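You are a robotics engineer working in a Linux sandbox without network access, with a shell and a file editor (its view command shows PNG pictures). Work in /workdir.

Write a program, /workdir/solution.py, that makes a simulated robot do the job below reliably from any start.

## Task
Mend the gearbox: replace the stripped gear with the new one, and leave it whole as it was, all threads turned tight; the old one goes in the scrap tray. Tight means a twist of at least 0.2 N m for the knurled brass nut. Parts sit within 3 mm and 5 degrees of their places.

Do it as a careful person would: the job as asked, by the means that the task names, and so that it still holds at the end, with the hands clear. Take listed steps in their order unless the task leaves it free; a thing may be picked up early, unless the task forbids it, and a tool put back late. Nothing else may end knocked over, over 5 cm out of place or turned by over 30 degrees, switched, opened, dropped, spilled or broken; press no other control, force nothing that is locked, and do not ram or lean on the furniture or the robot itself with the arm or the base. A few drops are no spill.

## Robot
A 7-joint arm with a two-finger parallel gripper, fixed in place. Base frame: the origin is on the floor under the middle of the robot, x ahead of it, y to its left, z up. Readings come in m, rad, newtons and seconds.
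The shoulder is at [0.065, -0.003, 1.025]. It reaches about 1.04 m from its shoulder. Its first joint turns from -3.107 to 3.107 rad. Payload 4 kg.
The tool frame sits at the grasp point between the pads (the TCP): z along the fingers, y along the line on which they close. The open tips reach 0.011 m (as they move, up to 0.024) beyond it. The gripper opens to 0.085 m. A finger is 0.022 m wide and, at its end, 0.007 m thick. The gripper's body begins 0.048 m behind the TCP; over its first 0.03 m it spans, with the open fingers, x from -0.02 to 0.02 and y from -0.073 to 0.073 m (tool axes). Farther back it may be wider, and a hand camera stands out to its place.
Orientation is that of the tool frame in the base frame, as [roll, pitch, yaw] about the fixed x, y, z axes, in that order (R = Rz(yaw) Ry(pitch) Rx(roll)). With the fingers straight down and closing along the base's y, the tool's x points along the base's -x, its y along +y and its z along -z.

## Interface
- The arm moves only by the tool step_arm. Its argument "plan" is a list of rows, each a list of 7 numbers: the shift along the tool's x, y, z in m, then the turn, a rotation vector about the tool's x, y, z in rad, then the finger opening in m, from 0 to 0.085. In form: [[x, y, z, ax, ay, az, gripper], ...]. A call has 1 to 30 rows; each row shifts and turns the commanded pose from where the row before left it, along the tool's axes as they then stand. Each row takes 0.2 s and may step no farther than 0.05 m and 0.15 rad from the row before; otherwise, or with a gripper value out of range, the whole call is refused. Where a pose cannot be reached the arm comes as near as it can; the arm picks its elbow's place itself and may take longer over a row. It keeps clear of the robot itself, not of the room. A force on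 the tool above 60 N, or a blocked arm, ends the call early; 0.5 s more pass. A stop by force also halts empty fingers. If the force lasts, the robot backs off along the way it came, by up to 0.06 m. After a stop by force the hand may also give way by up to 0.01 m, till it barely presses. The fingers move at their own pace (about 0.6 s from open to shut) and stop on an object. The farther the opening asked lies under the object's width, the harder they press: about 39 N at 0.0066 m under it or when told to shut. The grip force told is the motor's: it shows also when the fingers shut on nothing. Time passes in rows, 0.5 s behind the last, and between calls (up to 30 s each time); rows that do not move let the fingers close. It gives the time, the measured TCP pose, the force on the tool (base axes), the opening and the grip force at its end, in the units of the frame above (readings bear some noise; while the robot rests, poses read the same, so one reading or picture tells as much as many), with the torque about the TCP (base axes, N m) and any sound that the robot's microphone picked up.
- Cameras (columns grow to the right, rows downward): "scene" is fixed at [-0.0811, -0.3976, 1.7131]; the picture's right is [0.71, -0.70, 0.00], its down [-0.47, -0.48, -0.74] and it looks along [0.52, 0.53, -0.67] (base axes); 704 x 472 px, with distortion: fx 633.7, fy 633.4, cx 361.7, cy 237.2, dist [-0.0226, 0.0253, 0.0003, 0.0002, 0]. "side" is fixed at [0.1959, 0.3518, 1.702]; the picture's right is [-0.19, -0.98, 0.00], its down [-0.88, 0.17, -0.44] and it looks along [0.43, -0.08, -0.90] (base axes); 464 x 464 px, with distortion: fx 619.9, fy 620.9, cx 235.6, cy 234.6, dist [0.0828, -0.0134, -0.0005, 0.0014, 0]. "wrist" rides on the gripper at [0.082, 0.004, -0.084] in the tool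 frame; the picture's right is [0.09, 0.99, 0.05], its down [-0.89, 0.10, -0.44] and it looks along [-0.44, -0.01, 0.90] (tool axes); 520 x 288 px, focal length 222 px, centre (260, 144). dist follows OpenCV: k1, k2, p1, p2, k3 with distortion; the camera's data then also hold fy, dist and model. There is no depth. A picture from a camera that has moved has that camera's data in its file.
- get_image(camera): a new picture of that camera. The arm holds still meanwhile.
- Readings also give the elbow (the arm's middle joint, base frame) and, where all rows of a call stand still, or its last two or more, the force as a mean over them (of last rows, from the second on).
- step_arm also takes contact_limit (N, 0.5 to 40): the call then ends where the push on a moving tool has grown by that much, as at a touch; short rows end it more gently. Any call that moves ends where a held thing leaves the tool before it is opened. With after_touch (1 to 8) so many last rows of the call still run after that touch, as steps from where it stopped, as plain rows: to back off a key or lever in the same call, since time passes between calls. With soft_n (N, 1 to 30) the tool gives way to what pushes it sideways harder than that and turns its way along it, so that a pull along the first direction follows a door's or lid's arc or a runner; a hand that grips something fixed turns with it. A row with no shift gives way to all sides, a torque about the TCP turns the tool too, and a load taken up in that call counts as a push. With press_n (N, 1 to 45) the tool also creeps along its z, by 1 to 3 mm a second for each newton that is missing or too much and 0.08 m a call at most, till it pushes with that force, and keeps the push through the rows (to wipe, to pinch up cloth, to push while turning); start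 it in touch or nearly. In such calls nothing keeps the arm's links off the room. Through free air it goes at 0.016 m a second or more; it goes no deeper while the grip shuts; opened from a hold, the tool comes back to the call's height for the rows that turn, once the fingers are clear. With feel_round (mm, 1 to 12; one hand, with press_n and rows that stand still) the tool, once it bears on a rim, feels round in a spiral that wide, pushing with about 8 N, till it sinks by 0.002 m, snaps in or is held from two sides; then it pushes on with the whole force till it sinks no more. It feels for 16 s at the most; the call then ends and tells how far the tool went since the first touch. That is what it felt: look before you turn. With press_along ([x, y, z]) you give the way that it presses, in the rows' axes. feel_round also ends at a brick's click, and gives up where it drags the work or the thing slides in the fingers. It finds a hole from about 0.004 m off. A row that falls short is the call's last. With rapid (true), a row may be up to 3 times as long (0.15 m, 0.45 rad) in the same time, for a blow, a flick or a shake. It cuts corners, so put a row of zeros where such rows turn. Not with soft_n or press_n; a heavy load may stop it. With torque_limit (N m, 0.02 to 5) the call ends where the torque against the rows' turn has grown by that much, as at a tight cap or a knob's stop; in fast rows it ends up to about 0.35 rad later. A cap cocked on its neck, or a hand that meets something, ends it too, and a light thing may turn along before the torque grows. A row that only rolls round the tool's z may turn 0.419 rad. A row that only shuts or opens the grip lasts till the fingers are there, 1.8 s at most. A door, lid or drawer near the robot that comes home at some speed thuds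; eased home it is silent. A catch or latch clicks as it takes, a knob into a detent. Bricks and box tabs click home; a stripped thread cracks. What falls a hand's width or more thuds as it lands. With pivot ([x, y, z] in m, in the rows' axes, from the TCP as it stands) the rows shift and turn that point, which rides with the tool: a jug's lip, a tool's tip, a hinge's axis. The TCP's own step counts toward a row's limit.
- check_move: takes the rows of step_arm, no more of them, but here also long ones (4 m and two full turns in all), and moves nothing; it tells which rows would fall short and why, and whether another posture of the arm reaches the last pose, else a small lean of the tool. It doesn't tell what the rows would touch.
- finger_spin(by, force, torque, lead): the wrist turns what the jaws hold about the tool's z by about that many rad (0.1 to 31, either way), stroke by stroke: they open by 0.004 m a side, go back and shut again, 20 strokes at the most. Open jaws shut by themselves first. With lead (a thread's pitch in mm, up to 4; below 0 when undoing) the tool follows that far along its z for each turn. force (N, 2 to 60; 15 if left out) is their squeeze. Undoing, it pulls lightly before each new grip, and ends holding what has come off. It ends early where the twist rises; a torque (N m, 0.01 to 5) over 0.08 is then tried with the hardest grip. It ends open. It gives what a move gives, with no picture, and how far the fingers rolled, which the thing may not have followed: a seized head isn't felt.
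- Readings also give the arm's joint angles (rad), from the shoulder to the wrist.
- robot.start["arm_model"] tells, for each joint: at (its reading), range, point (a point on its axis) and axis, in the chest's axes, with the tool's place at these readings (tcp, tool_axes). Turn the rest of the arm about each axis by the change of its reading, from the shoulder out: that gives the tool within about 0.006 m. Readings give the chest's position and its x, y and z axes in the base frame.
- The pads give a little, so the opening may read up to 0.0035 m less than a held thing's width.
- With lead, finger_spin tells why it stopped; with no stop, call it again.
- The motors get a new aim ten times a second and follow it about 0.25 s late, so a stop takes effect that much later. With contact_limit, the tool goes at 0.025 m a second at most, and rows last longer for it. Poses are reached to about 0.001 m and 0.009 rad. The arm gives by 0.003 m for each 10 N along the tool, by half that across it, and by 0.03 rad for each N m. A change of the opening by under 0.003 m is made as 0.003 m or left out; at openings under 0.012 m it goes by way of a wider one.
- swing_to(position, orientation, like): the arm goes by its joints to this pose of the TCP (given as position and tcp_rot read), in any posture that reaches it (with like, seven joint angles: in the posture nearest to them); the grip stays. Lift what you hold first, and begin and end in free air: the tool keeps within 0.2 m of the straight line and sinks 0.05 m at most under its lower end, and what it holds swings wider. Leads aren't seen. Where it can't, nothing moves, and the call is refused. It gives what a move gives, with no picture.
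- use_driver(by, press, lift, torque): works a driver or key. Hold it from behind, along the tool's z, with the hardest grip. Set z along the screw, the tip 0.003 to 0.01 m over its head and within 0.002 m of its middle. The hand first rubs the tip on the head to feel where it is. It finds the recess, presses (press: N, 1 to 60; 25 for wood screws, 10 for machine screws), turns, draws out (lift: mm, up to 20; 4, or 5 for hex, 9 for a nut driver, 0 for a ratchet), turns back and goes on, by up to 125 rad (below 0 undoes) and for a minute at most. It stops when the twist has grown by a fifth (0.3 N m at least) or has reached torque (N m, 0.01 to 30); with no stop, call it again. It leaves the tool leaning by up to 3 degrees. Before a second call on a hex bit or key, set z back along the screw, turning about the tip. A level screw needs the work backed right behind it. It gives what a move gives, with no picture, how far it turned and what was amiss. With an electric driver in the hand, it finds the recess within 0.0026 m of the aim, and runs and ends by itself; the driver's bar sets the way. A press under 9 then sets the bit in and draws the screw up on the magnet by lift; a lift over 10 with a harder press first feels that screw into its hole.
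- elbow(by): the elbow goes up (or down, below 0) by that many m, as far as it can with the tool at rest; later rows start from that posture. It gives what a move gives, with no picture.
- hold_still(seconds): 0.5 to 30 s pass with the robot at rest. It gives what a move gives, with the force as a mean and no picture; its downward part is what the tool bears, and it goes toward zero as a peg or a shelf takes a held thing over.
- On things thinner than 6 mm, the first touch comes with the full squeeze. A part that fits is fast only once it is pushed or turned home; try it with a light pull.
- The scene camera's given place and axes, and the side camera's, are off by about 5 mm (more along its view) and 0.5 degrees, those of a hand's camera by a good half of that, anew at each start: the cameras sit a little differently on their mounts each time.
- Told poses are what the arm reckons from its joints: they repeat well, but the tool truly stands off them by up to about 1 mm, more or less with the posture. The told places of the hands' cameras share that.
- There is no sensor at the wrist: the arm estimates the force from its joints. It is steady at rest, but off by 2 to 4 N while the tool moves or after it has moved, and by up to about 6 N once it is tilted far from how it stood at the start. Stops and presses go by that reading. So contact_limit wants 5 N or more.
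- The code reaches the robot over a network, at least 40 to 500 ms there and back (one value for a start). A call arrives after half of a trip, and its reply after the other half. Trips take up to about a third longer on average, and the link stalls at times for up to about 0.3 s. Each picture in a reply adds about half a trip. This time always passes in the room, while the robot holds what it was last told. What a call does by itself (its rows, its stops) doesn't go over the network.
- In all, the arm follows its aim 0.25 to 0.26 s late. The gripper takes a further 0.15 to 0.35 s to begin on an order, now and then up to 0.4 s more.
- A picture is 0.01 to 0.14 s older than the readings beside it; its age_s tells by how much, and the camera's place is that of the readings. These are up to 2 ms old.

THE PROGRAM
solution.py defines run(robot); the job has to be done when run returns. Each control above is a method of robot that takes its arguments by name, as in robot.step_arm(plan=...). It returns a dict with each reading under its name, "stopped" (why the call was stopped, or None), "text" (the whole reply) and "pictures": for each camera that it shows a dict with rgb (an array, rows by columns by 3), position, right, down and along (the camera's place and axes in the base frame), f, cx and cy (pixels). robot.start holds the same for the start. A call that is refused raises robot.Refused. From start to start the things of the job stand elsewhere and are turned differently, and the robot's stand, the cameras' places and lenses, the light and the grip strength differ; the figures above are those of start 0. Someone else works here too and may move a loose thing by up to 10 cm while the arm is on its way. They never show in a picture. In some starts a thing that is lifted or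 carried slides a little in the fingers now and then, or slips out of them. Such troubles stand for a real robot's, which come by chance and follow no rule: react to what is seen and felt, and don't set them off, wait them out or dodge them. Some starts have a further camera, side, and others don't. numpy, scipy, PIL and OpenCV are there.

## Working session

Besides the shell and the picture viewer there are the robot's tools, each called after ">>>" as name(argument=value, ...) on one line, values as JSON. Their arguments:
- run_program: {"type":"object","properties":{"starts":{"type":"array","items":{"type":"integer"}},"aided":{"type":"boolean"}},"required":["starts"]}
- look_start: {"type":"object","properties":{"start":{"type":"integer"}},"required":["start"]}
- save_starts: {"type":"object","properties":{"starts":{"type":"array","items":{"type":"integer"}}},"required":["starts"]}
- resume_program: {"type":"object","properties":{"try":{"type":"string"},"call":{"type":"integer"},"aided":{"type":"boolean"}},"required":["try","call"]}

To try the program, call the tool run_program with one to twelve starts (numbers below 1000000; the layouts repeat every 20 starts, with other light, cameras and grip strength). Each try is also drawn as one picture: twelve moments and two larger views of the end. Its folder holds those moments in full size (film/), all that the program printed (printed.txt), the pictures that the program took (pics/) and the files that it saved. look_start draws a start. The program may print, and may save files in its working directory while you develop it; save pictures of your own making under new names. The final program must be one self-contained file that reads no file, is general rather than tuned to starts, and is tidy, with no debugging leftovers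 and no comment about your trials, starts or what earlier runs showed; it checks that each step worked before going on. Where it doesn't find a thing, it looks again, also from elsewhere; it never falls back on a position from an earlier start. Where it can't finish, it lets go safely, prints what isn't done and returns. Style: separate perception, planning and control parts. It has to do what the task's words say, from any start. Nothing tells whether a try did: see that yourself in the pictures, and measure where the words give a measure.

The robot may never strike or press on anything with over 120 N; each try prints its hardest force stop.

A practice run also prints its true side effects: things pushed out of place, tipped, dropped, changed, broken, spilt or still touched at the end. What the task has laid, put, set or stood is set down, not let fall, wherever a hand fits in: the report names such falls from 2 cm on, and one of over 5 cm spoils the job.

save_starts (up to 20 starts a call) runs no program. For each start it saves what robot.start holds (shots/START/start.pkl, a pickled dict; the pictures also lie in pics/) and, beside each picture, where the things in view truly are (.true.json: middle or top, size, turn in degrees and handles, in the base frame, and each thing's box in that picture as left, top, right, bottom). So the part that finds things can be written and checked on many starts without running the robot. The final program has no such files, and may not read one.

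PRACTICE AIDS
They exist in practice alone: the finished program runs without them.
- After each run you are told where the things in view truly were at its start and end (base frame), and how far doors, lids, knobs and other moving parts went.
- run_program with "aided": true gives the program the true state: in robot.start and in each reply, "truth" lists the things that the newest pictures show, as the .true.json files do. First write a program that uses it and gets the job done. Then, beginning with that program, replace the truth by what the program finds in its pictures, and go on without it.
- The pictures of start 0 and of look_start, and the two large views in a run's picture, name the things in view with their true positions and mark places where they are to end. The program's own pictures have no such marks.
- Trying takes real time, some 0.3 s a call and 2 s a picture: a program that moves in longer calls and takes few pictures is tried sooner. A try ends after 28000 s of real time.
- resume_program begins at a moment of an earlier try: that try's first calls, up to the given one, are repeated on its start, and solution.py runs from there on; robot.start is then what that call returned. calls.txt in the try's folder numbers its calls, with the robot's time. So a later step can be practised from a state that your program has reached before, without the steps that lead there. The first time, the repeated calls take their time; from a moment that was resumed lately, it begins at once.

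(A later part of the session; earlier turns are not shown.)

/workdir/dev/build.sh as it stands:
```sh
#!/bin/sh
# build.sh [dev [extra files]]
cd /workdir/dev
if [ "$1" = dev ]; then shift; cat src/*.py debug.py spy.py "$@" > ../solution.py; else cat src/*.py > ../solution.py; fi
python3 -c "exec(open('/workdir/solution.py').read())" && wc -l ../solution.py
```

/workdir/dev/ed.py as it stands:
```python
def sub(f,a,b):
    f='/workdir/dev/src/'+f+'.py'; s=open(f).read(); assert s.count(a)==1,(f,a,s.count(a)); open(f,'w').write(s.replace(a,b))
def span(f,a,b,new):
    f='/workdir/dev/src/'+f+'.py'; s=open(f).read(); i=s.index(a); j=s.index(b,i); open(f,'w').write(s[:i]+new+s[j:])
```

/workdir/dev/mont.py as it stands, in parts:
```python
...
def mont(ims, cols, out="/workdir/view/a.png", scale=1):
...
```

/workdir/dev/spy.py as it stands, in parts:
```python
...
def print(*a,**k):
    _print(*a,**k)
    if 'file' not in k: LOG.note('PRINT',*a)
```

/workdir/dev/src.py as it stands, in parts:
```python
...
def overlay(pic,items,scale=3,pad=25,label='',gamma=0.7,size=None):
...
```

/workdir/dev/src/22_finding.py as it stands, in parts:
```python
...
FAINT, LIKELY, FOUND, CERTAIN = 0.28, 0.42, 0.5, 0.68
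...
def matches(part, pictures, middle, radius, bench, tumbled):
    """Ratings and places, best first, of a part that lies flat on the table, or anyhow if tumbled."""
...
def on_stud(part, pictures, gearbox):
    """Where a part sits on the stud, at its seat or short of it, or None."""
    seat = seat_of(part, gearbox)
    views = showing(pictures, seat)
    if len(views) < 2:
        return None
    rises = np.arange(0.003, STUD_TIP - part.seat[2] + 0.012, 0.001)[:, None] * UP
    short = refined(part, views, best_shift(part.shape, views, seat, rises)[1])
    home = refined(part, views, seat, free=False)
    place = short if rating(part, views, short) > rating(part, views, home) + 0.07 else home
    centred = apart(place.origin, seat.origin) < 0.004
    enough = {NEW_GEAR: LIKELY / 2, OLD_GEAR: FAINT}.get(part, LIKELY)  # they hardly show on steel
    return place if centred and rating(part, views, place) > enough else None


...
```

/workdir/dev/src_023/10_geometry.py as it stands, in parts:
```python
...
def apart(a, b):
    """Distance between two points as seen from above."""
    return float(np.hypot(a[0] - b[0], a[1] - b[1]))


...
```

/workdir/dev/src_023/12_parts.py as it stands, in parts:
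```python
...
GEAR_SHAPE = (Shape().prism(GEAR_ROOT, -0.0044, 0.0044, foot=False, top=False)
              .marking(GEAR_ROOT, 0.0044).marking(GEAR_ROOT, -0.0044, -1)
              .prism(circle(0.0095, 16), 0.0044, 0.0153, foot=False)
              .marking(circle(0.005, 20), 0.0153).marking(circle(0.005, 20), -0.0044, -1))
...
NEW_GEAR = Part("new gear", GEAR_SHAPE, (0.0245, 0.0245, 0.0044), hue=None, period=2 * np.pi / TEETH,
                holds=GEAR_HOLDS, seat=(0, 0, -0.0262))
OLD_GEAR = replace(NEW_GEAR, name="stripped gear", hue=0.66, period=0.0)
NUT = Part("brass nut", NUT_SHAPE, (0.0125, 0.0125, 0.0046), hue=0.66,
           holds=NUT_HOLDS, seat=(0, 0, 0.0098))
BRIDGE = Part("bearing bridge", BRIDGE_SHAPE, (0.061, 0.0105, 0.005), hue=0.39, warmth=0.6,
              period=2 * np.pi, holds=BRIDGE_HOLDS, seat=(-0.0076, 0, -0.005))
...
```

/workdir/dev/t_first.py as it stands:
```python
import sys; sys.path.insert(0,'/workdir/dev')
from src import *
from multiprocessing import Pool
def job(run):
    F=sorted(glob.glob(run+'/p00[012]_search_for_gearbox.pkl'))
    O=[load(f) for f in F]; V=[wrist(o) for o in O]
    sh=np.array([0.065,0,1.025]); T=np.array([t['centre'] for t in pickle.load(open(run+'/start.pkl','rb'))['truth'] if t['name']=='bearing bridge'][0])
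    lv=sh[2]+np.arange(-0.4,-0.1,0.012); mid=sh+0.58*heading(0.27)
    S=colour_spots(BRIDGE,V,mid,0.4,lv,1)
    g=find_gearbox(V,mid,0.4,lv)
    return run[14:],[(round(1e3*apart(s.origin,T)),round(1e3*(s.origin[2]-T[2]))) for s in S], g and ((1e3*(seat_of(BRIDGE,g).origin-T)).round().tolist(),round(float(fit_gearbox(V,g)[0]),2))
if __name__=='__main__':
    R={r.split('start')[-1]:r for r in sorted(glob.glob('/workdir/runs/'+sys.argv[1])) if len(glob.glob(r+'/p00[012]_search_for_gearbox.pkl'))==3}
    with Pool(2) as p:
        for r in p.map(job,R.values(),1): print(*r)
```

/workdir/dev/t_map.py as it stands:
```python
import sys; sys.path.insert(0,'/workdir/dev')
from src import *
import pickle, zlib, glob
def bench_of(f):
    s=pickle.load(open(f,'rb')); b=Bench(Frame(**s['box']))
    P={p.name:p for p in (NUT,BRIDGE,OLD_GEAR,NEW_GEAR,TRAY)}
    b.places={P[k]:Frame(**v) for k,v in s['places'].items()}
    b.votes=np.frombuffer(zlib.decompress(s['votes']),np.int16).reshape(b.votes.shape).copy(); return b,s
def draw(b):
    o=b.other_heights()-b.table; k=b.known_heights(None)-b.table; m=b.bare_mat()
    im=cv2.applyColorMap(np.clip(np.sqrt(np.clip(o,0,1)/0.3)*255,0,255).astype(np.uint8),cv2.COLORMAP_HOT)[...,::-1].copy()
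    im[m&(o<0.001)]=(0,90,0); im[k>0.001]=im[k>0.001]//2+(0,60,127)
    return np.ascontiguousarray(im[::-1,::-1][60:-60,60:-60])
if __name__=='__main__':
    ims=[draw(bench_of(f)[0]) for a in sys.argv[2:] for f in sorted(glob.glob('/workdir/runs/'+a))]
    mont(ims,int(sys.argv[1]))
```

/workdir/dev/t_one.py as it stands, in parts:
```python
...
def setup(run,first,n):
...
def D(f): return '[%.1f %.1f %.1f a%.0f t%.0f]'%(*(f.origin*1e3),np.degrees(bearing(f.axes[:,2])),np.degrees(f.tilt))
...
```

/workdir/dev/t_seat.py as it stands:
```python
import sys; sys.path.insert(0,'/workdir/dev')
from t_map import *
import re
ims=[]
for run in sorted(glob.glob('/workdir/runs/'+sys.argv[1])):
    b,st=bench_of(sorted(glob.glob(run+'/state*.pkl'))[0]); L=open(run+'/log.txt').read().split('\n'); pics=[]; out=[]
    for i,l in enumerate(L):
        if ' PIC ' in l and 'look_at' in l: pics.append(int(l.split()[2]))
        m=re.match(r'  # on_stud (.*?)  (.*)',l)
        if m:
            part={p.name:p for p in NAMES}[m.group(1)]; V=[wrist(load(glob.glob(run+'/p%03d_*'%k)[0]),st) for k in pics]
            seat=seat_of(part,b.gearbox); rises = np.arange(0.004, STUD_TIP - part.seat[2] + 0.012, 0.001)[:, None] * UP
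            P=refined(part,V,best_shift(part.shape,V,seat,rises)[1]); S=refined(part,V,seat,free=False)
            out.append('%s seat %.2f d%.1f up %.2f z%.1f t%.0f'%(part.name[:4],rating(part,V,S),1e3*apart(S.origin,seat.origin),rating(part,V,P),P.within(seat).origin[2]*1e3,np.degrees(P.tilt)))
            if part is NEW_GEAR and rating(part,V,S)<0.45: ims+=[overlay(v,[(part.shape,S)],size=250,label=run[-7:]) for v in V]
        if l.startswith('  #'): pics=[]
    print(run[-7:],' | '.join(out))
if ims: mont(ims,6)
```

```bash
cd /workdir; cat > /tmp/t.py <<'E'
import sys; sys.path.insert(0,'/workdir/dev')
from t_one import *
ims=[]
for run,first,n,part in (('022_start80',71,2,BRIDGE),('023_start81',74,2,BRIDGE),('022_start84',49,2,NEW_GEAR),('023_start81',62,2,NEW_GEAR),('022_start80',63,2,NEW_GEAR),('023_start88',52,2,BRIDGE),('023_start88',54,2,BRIDGE),('022_start85',63,3,BRIDGE),('022_start88',49,3,BRIDGE),('022_start61',87,2,BRIDGE),('023_start82',50,3,NEW_GEAR),('023_start81',93,3,NUT),('023_start87',20,2,NUT)):
    b,V,mid,rad,O=setup(run,first,n); T=[o['T'][NAMES[part]] for o in O if NAMES[part] in o['T']]
    print(run,first,part.name,[(t['centre'],t['tilt']) for t in T],T and round(apart(mid,T[-1]['centre']),3),round(b.table,3))
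    if part is NUT or first in (52,87):
        M=matches(part,V,mid,0.13,b,False)[:2]; print([(round(s,2),D(p)) for s,p in M]); ims+=[overlay(v,[(part.shape,M[0][1])],size=240,pad=20) for v in V]
mont(ims,5)
E
python3 /tmp/t.py
```

```text
022_start80 71 bearing bridge [] [] 0.739
023_start81 74 bearing bridge [] [] 0.734
022_start84 49 new gear [] [] 0.736
023_start81 62 new gear [] [] 0.734
022_start80 63 new gear [] [] 0.739
023_start88 52 bearing bridge [([0.597, 0.361, 0.751], 0), ([0.597, 0.361, 0.751], 0)] 0.07 0.746
[(np.float64(0.37), '[593.8 319.3 751.1 a0 t0]'), (np.float64(0.3), '[593.4 319.3 751.1 a0 t0]')]
023_start88 54 bearing bridge [([0.597, 0.361, 0.751], 0), ([0.597, 0.361, 0.751], 0)] 0.118 0.746
022_start85 63 bearing bridge [([0.634, 0.142, 0.74], 0), ([0.634, 0.142, 0.74], 0), ([0.634, 0.142, 0.74], 0)] 0.183 0.736
022_start88 49 bearing bridge [([0.612, 0.261, 0.751], 0), ([0.612, 0.261, 0.751], 0), ([0.612, 0.261, 0.751], 0)] 0.184 0.746
022_start61 87 bearing bridge [([0.565, 0.398, 0.739], 0), ([0.565, 0.398, 0.739], 0)] 0.094 0.733
[(np.float64(0.33), '[561.4 352.6 738.4 a0 t0]'), (np.float64(0.3), '[560.9 352.6 738.4 a0 t0]')]
023_start82 50 new gear [([0.488, -0.002, 0.754], 0), ([0.488, -0.002, 0.754], 0), ([0.488, -0.002, 0.754], 0)] 0.148 0.743
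023_start81 93 brass nut [([0.487, 0.245, 0.741], 180), ([0.487, 0.245, 0.741], 180), ([0.487, 0.245, 0.741], 180)] 0.125 0.734
[(np.float64(0.89), '[487.4 245.7 744.0 a0 t0]'), (np.float64(0.88), '[487.6 245.2 738.6 a-90 t180]')]
023_start87 20 brass nut [([0.503, 0.227, 0.753], 180), ([0.503, 0.227, 0.753], 180)] 0.002 0.746
[(np.float64(0.66), '[503.6 228.0 750.7 a-90 t180]'), (np.float64(0.5), '[503.9 227.8 755.9 a0 t0]')]
```

View /workdir/view/a.png

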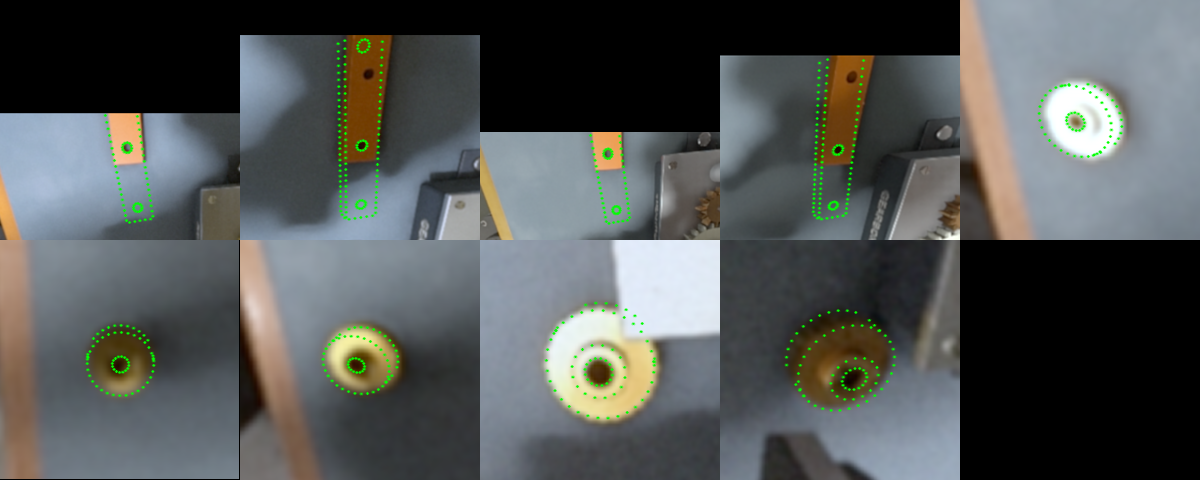

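```bash
cd /workdir/dev && python3 - <<'E'
from ed import *
sub('22_finding','''{NEW_GEAR: LIKELY / 2, OLD_GEAR: FAINT}.get(part, LIKELY)  # they hardly show on steel''','''FAINT if part.shape is GEAR_SHAPE else FOUND  # pale gears hardly show on bright steel''')
E
cd ..; python3 dev/t_seat.py '016*' | cut -c1-200; dev/build.sh dev
```

```text
start43 new  seat 0.67 d0.4 up 0.68 z0.3 t2 | bear seat 0.71 d0.2 up 0.71 z-0.0 t3 | bras seat 0.69 d0.4 up 0.68 z0.2 t2
start45 new  seat 0.60 d0.4 up 0.60 z-0.2 t1 | bear seat 0.78 d0.7 up 0.78 z0.3 t1 | bras seat 0.72 d0.3 up 0.73 z0.5 t2
start47 new  seat 0.59 d0.1 up 0.60 z-0.2 t1 | bear seat 0.76 d0.6 up 0.75 z0.1 t1 | bras seat 0.69 d0.0 up 0.68 z0.5 t1
start48 new  seat 0.50 d0.6 up 0.36 z5.1 t5 | new  seat 0.45 d0.5 up 0.43 z1.1 t2 | bear seat 0.72 d0.4 up 0.73 z-1.0 t3 | bras seat 0.59 d0.5 up 0.59 z-0.9 t2
start49 
_start6 new  seat 0.61 d0.4 up 0.61 z0.4 t2 | bear seat 0.77 d0.8 up 0.77 z0.3 t1 | bras seat 0.71 d0.3 up 0.75 z0.9 t4
1907 ../solution.py
```

>>> run_program(starts=[120,121,122,123,124,125,126,127,128,129,143,146], aided=true)

```text
start 120: the program ran to its end; ended at 659 s after 264 calls; force stops 0; side effects: none; picture: runs/024_start120/film.png
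truly, at the start (base frame, m): output gear middle [0.556, 0.26, 0.78], turned -88.0 degrees; new gear middle [0.478, 0.107, 0.748], turned 82.0 degrees; bearing bridge middle [0.554, 0.311, 0.796], turned -88.0 degrees; knurled brass nut middle [0.554, 0.303, 0.81], turned 148.0 degrees; stripped gear middle [0.554, 0.303, 0.78], turned -88.0 degrees; scrap tray top [0.445, 0.222, 0.742], turned 143.0 degrees; knurled nut middle [0.509, -0.088, 0.746], turned -36.0 degrees; red lamp middle [0.545, -0.027, 0.751], turned -45.0 degrees; square pillar middle [0.655, -0.036, 0.805], turned -129.0 degrees; pillar stand middle [0.655, -0.036, 0.748], turned -129.0 degrees; crossbar middle [0.471, -0.276, 0.748], turned -100.0 degrees
truly, at the end (base frame, m): output gear middle [0.556, 0.26, 0.78], turned -88.0 degrees; new gear middle [0.555, 0.303, 0.78], turned 77.0 degrees; bearing bridge middle [0.555, 0.31, 0.796], turned -88.0 degrees; knurled brass nut middle [0.554, 0.303, 0.808], turned -97.0 degrees; stripped gear middle [0.446, 0.222, 0.752], turned -88.0 degrees; scrap tray top [0.445, 0.222, 0.742], turned 143.0 degrees; scrap tray middle [0.445, 0.222, 0.749], turned 143.0 degrees; red lamp middle [0.545, -0.027, 0.751], turned -45.0 degrees
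Done: the gearbox is mended and the stripped gear lies in the tray.
real 411 cpu 14

start 121: the program ran to its end; ended at 984 s after 374 calls; force stops 0; side effects: none; picture: runs/024_start121/film.png
truly, at the start (base frame, m): output gear middle [0.633, 0.218, 0.777], turned -93.0 degrees; new gear middle [0.629, 0.127, 0.744], turned -61.0 degrees; bearing bridge middle [0.636, 0.27, 0.793], turned -93.0 degrees; knurled brass nut middle [0.635, 0.262, 0.806], turned -93.0 degrees; stripped gear middle [0.635, 0.262, 0.777], turned -93.0 degrees; scrap tray top [0.616, -0.01, 0.738], turned -98.0 degrees
truly, at the end (base frame, m): output gear middle [0.633, 0.218, 0.777], turned -93.0 degrees; new gear middle [0.636, 0.262, 0.777], turned -64.0 degrees; bearing bridge middle [0.636, 0.27, 0.793], turned -93.0 degrees; knurled brass nut middle [0.635, 0.262, 0.806], turned -88.0 degrees; stripped gear middle [0.616, -0.01, 0.748], turned -93.0 degrees; scrap tray top [0.616, -0.01, 0.738], turned -98.0 degrees; square pillar middle [0.707, -0.097, 0.801], turned -116.0 degrees; scrap tray middle [0.616, -0.01, 0.745], turned -98.0 degrees; knurled nut middle [0.5, -0.105, 0.741], turned -63.0 degrees; red lamp middle [0.589, -0.148, 0.746], turned -103.0 degrees; pillar stand middle [0.707, -0.097, 0.744], turned -116.0 degrees; gate foot middle [0.618, -0.303, 0.753], turned -116.0 degrees
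Trying again: the bearing bridge is not between the pads.
Trying again: the bearing bridge has to be gripped anew, squarely.
Trying again: the brass nut has slid in the fingers.
Done: the gearbox is mended and the stripped gear lies in the tray.
real 598 cpu 52

start 122: the program ran to its end; ended at 792 s after 259 calls; force stops 0; side effects: none; picture: runs/024_start122/film.png
truly, at the start (base frame, m): output gear middle [0.525, 0.186, 0.787], turned -85.0 degrees; new gear middle [0.47, 0.064, 0.754], turned 40.0 degrees; bearing bridge middle [0.52, 0.237, 0.803], turned -85.0 degrees; knurled brass nut middle [0.521, 0.229, 0.815], turned -85.0 degrees; stripped gear middle [0.521, 0.229, 0.787], turned -85.0 degrees; scrap tray top [0.645, 0.102, 0.748], turned -113.0 degrees; scrap tray middle [0.645, 0.102, 0.755], turned -113.0 degrees; red lamp middle [0.535, -0.092, 0.756], turned -134.0 degrees; leaflet middle [0.863, 0.154, 0.876], turned -80.0 degrees; square pillar middle [0.617, -0.169, 0.811], turned -84.0 degrees
truly, at the end (base frame, m): output gear middle [0.525, 0.186, 0.787], turned -85.0 degrees; new gear middle [0.521, 0.229, 0.787], turned 35.0 degrees; bearing bridge middle [0.52, 0.237, 0.803], turned -85.0 degrees; knurled brass nut middle [0.521, 0.229, 0.815], turned -40.0 degrees; stripped gear middle [0.644, 0.103, 0.758], turned -85.0 degrees; scrap tray top [0.645, 0.102, 0.748], turned -113.0 degrees; scrap tray middle [0.645, 0.102, 0.755], turned -113.0 degrees; red lamp middle [0.535, -0.092, 0.756], turned -134.0 degrees; square pillar middle [0.617, -0.169, 0.811], turned -84.0 degrees; leaflet middle [0.863, 0.154, 0.876], turned -80.0 degrees; pillar stand middle [0.617, -0.169, 0.754],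 turned -84.0 degrees; knurled nut middle [0.479, -0.195, 0.751], turned -32.0 degrees
Done: the gearbox is mended and the stripped gear lies in the tray.
real 501 cpu 19

start 123: the program ran to its end; ended at 719 s after 263 calls; force stops 0; side effects: none; picture: runs/024_start123/film.png
truly, at the start (base frame, m): output gear middle [0.622, 0.335, 0.782], turned -85.0 degrees; new gear middle [0.664, 0.196, 0.751], turned 97.0 degrees; bearing bridge middle [0.618, 0.385, 0.798], turned -85.0 degrees; knurled brass nut middle [0.618, 0.378, 0.811], turned 26.0 degrees; stripped gear middle [0.618, 0.378, 0.782], turned -85.0 degrees; scrap tray top [0.534, 0.348, 0.744], turned -84.0 degrees
truly, at the end (base frame, m): output gear middle [0.622, 0.335, 0.782], turned -85.0 degrees; new gear middle [0.619, 0.378, 0.782], turned 96.0 degrees; bearing bridge middle [0.618, 0.385, 0.798], turned -85.0 degrees; knurled brass nut middle [0.618, 0.378, 0.81], turned -88.0 degrees; stripped gear middle [0.533, 0.347, 0.754], turned -85.0 degrees; scrap tray top [0.534, 0.348, 0.744], turned -84.0 degrees; scrap tray middle [0.534, 0.348, 0.751], turned -84.0 degrees
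Done: the gearbox is mended and the stripped gear lies in the tray.
real 471 cpu 13

start 124: the program ran to its end; ended at 803 s after 268 calls; force stops 0; side effects: none; picture: runs/024_start124/film.png
truly, at the start (base frame, m): output gear middle [0.648, 0.286, 0.776], turned -87.0 degrees; new gear middle [0.565, 0.056, 0.746], turned 67.0 degrees; bearing bridge middle [0.646, 0.334, 0.791], turned -87.0 degrees; knurled brass nut middle [0.646, 0.327, 0.803], turned 18.0 degrees; stripped gear middle [0.646, 0.327, 0.776], turned -87.0 degrees; scrap tray top [0.66, 0.162, 0.74], turned 168.0 degrees; knurled nut middle [0.51, -0.068, 0.743], turned -120.0 degrees; red lamp middle [0.632, -0.096, 0.749], turned -80.0 degrees; square pillar middle [0.729, -0.082, 0.803], turned -124.0 degrees; pillar stand middle [0.729, -0.082, 0.746], turned -124.0 degrees; crossbar middle [0.534, -0.307, 0.746], turned -93.0 degrees; scrap tray middle [0.66, 0.162, 0.747], turned 168.0 degrees
truly, at the end (base frame, m): output gear middle [0.648, 0.286, 0.776], turned -87.0 degrees; new gear middle [0.646, 0.327, 0.776], turned 64.0 degrees; bearing bridge middle [0.646, 0.334, 0.791], turned -87.0 degrees; knurled brass nut middle [0.646, 0.327, 0.803], turned -127.0 degrees; stripped gear middle [0.661, 0.16, 0.75], turned -91.0 degrees; scrap tray top [0.66, 0.162, 0.74], turned 168.0 degrees; scrap tray middle [0.66, 0.162, 0.747], turned 168.0 degrees; square pillar middle [0.729, -0.082, 0.803], turned -124.0 degrees; knurled nut middle [0.51, -0.068, 0.743], turned -120.0 degrees; red lamp middle [0.632, -0.096, 0.749], turned -80.0 degrees; pillar stand middle [0.729, -0.082, 0.746], turned -124.0 degrees
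Done: the gearbox is mended and the stripped gear lies in the tray.
real 547 cpu 14

start 125: the program ran to its end; ended at 700 s after 261 calls; force stops 0; side effects: none; picture: runs/024_start125/film.png
truly, at the start (base frame, m): output gear middle [0.685, 0.081, 0.777], turned -93.0 degrees; new gear middle [0.568, 0.038, 0.746], turned 123.0 degrees; bearing bridge middle [0.688, 0.129, 0.792], turned -93.0 degrees; knurled brass nut middle [0.688, 0.122, 0.804], turned -93.0 degrees; stripped gear middle [0.688, 0.122, 0.777], turned -93.0 degrees; scrap tray top [0.749, -0.04, 0.74], turned 39.0 degrees; knurled nut middle [0.517, -0.229, 0.743], turned -108.0 degrees; red lamp middle [0.58, -0.24, 0.747], turned -110.0 degrees; scrap tray middle [0.749, -0.04, 0.747], turned 39.0 degrees
truly, at the end (base frame, m): output gear middle [0.685, 0.081, 0.777], turned -93.0 degrees; new gear middle [0.688, 0.122, 0.777], turned 117.0 degrees; bearing bridge middle [0.688, 0.129, 0.792], turned -93.0 degrees; knurled brass nut middle [0.688, 0.122, 0.804], turned -109.0 degrees; stripped gear middle [0.749, -0.042, 0.75], turned -93.0 degrees; scrap tray top [0.749, -0.04, 0.74], turned 39.0 degrees; scrap tray middle [0.749, -0.04, 0.747], turned 39.0 degrees; square pillar middle [0.768, -0.249, 0.803], turned -37.0 degrees; red lamp middle [0.58, -0.24, 0.747], turned -110.0 degrees; leaflet middle [0.977, 0.092, 0.862], turned -89.0 degrees; pillar stand middle [0.768, -0.249, 0.746], turned -37.0 degrees; knurled nut middle [0.517, -0.229, 0.743], turned -108.0 degrees
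Done: the gearbox is mended and the stripped gear lies in the tray.
real 433 cpu 15

start 126: the program ran to its end; ended at 759 s after 297 calls; force stops 0; side effects: none; picture: runs/024_start126/film.png
truly, at the start (base frame, m): output gear middle [0.675, 0.163, 0.778], turned -90.0 degrees; new gear middle [0.793, 0.134, 0.746], turned 161.0 degrees; bearing bridge middle [0.675, 0.213, 0.794], turned -90.0 degrees; knurled brass nut middle [0.675, 0.206, 0.806], turned -178.0 degrees; stripped gear middle [0.675, 0.206, 0.778], turned -90.0 degrees; scrap tray top [0.704, 0.0, 0.74], turned -59.0 degrees
truly, at the end (base frame, m): output gear middle [0.675, 0.163, 0.778], turned -89.0 degrees; new gear middle [0.675, 0.206, 0.778], turned 163.0 degrees; bearing bridge middle [0.675, 0.213, 0.794], turned -90.0 degrees; knurled brass nut middle [0.675, 0.206, 0.806], turned -115.0 degrees; stripped gear middle [0.706, 0.002, 0.75], turned -90.0 degrees; scrap tray top [0.704, 0.0, 0.74], turned -59.0 degrees; scrap tray middle [0.704, 0.0, 0.746], turned -59.0 degrees; red lamp middle [0.64, -0.12, 0.749], turned -40.0 degrees; knurled nut middle [0.571, -0.135, 0.743], turned -75.0 degrees; square pillar middle [0.797, -0.163, 0.803], turned -54.0 degrees; pillar stand middle [0.797, -0.163, 0.746], turned -54.0 degrees
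Trying again: the new gear has to be gripped anew, squarely.
Done: the gearbox is mended and the stripped gear lies in the tray.
real 470 cpu 14

start 127: the program ran to its end; ended at 746 s after 260 calls; force stops 0; side effects: none; picture: runs/024_start127/film.png
truly, at the start (base frame, m): output gear middle [0.545, 0.275, 0.787], turned -86.0 degrees; new gear middle [0.464, 0.086, 0.756], turned 159.0 degrees; bearing bridge middle [0.542, 0.325, 0.803], turned -86.0 degrees; knurled brass nut middle [0.542, 0.317, 0.815], turned -86.0 degrees; stripped gear middle [0.542, 0.317, 0.787], turned -86.0 degrees; scrap tray top [0.58, 0.096, 0.75], turned -46.0 degrees
truly, at the end (base frame, m): output gear middle [0.545, 0.275, 0.787], turned -86.0 degrees; new gear middle [0.542, 0.317, 0.787], turned 156.0 degrees; bearing bridge middle [0.542, 0.324, 0.803], turned -86.0 degrees; knurled brass nut middle [0.542, 0.317, 0.815], turned 174.0 degrees; stripped gear middle [0.58, 0.097, 0.76], turned -86.0 degrees; scrap tray top [0.58, 0.096, 0.75], turned -46.0 degrees; square pillar middle [0.645, -0.026, 0.813], turned -71.0 degrees; scrap tray middle [0.58, 0.096, 0.756], turned -46.0 degrees; red lamp middle [0.531, -0.038, 0.758], turned -78.0 degrees; pillar stand middle [0.645, -0.026, 0.756], turned -71.0 degrees; knurled nut middle [0.43, -0.074, 0.753], turned -124.0 degrees
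Done: the gearbox is mended and the stripped gear lies in the tray.
real 467 cpu 13

start 128: the program ran to its end; ended at 752 s after 276 calls; force stops 0; side effects: none; picture: runs/024_start128/film.png
truly, at the start (base frame, m): output gear middle [0.673, 0.167, 0.788], turned -92.0 degrees; new gear middle [0.602, -0.045, 0.757], turned 176.0 degrees; bearing bridge middle [0.675, 0.216, 0.803], turned -92.0 degrees; knurled brass nut middle [0.675, 0.209, 0.815], turned -92.0 degrees; stripped gear middle [0.675, 0.209, 0.788], turned -92.0 degrees; scrap tray top [0.7, 0.008, 0.751], turned -93.0 degrees; scrap tray middle [0.7, 0.008, 0.758], turned -93.0 degrees
truly, at the end (base frame, m): output gear middle [0.673, 0.167, 0.788], turned -91.0 degrees; new gear middle [0.674, 0.209, 0.788], turned 160.0 degrees; bearing bridge middle [0.675, 0.216, 0.803], turned -92.0 degrees; knurled brass nut middle [0.675, 0.209, 0.815], turned -98.0 degrees; stripped gear middle [0.7, 0.007, 0.761], turned -92.0 degrees; scrap tray top [0.7, 0.008, 0.751], turned -93.0 degrees; scrap tray middle [0.7, 0.008, 0.758], turned -93.0 degrees; square pillar middle [0.766, -0.13, 0.814], turned -137.0 degrees; red lamp middle [0.623, -0.135, 0.759], turned -46.0 degrees; knurled nut middle [0.53, -0.131, 0.754], turned -85.0 degrees; pillar stand middle [0.766, -0.13, 0.757], turned -137.0 degrees; leaflet middle [1.001, 0.07, 0.883], turned -86.0 degrees
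Done: the gearbox is mended and the stripped gear lies in the tray.
real 477 cpu 26

start 129: the program ran to its end; ended at 1104 s after 567 calls; force stops 0; side effects: none; picture: runs/024_start129/film.png
truly, at the start (base frame, m): output gear middle [0.581, 0.136, 0.784], turned -95.0 degrees; new gear middle [0.516, 0.103, 0.752], turned 109.0 degrees; bearing bridge middle [0.586, 0.186, 0.8], turned -95.0 degrees; knurled brass nut middle [0.585, 0.179, 0.813], turned -94.0 degrees; stripped gear middle [0.585, 0.179, 0.784], turned -95.0 degrees; scrap tray top [0.712, -0.067, 0.746], turned -106.0 degrees
truly, at the end (base frame, m): output gear middle [0.581, 0.136, 0.784], turned -95.0 degrees; new gear middle [0.585, 0.179, 0.784], turned 145.0 degrees; bearing bridge middle [0.586, 0.186, 0.8], turned -96.0 degrees; knurled brass nut middle [0.585, 0.179, 0.812], turned 7.0 degrees; stripped gear middle [0.712, -0.064, 0.756], turned -35.0 degrees; scrap tray top [0.712, -0.067, 0.746], turned -106.0 degrees; square pillar middle [0.644, -0.158, 0.809], turned -120.0 degrees; scrap tray middle [0.712, -0.067, 0.753], turned -106.0 degrees; pillar stand middle [0.644, -0.158, 0.752], turned -120.0 degrees; red lamp middle [0.514, -0.158, 0.753], turned -141.0 degrees; leaflet middle [0.925, 0.045, 0.876], turned -98.0 degrees; knurled nut middle [0.466, -0.233, 0.749], turned -70.0 degrees; lap clock middle [0.696, -0.36, 0.765], turned -93.0 degrees; clock stand middle [0.696, -0.36, 0.749], turned -93.0 degrees
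Trying again: the new gear has slid in the fingers.
Trying again: the new gear is not between the pads.
Trying again: the bearing bridge has slid in the fingers.
Trying again: the bearing bridge is not between the pads.
Trying again: the bearing bridge has to be gripped anew, squarely.
Trying again: the bearing bridge has to be gripped anew, squarely.
Trying again: the brass nut has slid in the fingers.
Trying again: the brass nut is not between the pads.
Trying again: the brass nut has to be gripped anew, squarely.
Trying again: the brass nut has to be gripped anew, squarely.
Done: the gearbox is mended and the stripped gear lies in the tray.
real 702 cpu 91

start 143: the program ran to its end; ended at 777 s after 300 calls; force stops 0; side effects: none; picture: runs/024_start143/film.png
truly, at the start (base frame, m): output gear middle [0.622, 0.335, 0.782], turned -85.0 degrees; new gear middle [0.664, 0.196, 0.751], turned 97.0 degrees; bearing bridge middle [0.618, 0.385, 0.798], turned -85.0 degrees; knurled brass nut middle [0.618, 0.378, 0.811], turned 26.0 degrees; stripped gear middle [0.618, 0.378, 0.782], turned -85.0 degrees; scrap tray top [0.534, 0.348, 0.744], turned -84.0 degrees
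truly, at the end (base frame, m): output gear middle [0.622, 0.335, 0.782], turned -85.0 degrees; new gear middle [0.619, 0.378, 0.782], turned 96.0 degrees; bearing bridge middle [0.618, 0.385, 0.798], turned -85.0 degrees; knurled brass nut middle [0.618, 0.378, 0.81], turned -86.0 degrees; stripped gear middle [0.535, 0.348, 0.754], turned -85.0 degrees; scrap tray top [0.534, 0.348, 0.744], turned -84.0 degrees; scrap tray middle [0.534, 0.348, 0.751], turned -84.0 degrees
Trying again: the bearing bridge has slid in the fingers.
Done: the gearbox is mended and the stripped gear lies in the tray.
real 516 cpu 14

start 146: the program ran to its end; ended at 785 s after 304 calls; force stops 0; side effects: none; picture: runs/024_start146/film.png
truly, at the start (base frame, m): output gear middle [0.675, 0.163, 0.778], turned -90.0 degrees; new gear middle [0.793, 0.134, 0.746], turned 161.0 degrees; bearing bridge middle [0.675, 0.213, 0.794], turned -90.0 degrees; knurled brass nut middle [0.675, 0.206, 0.806], turned -178.0 degrees; stripped gear middle [0.675, 0.206, 0.778], turned -90.0 degrees; scrap tray top [0.704, 0.0, 0.74], turned -59.0 degrees; knurled nut middle [0.571, -0.135, 0.743], turned -75.0 degrees; red lamp middle [0.64, -0.12, 0.749], turned -40.0 degrees; scrap tray middle [0.704, 0.0, 0.746], turned -59.0 degrees; square pillar middle [0.797, -0.163, 0.803], turned -54.0 degrees; pillar stand middle [0.797, -0.163, 0.746], turned -54.0 degrees; crossbar middle [0.568, -0.342, 0.746], turned -78.0 degrees
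truly, at the end (base frame, m): output gear middle [0.675, 0.163, 0.778], turned -89.0 degrees; new gear middle [0.675, 0.205, 0.778], turned 163.0 degrees; bearing bridge middle [0.675, 0.213, 0.794], turned -89.0 degrees; knurled brass nut middle [0.675, 0.206, 0.806], turned -115.0 degrees; stripped gear middle [0.704, 0.001, 0.75], turned -90.0 degrees; scrap tray top [0.704, 0.0, 0.74], turned -59.0 degrees; scrap tray middle [0.704, 0.0, 0.746], turned -59.0 degrees; red lamp middle [0.64, -0.12, 0.749], turned -40.0 degrees; square pillar middle [0.797, -0.163, 0.803], turned -54.0 degrees; knurled nut middle [0.571, -0.135, 0.743], turned -75.0 degrees; pillar stand middle [0.797, -0.163, 0.746], turned -54.0 degrees
Trying again: the new gear has to be gripped anew, squarely.
Done: the gearbox is mended and the stripped gear lies in the tray.
real 499 cpu 15
```

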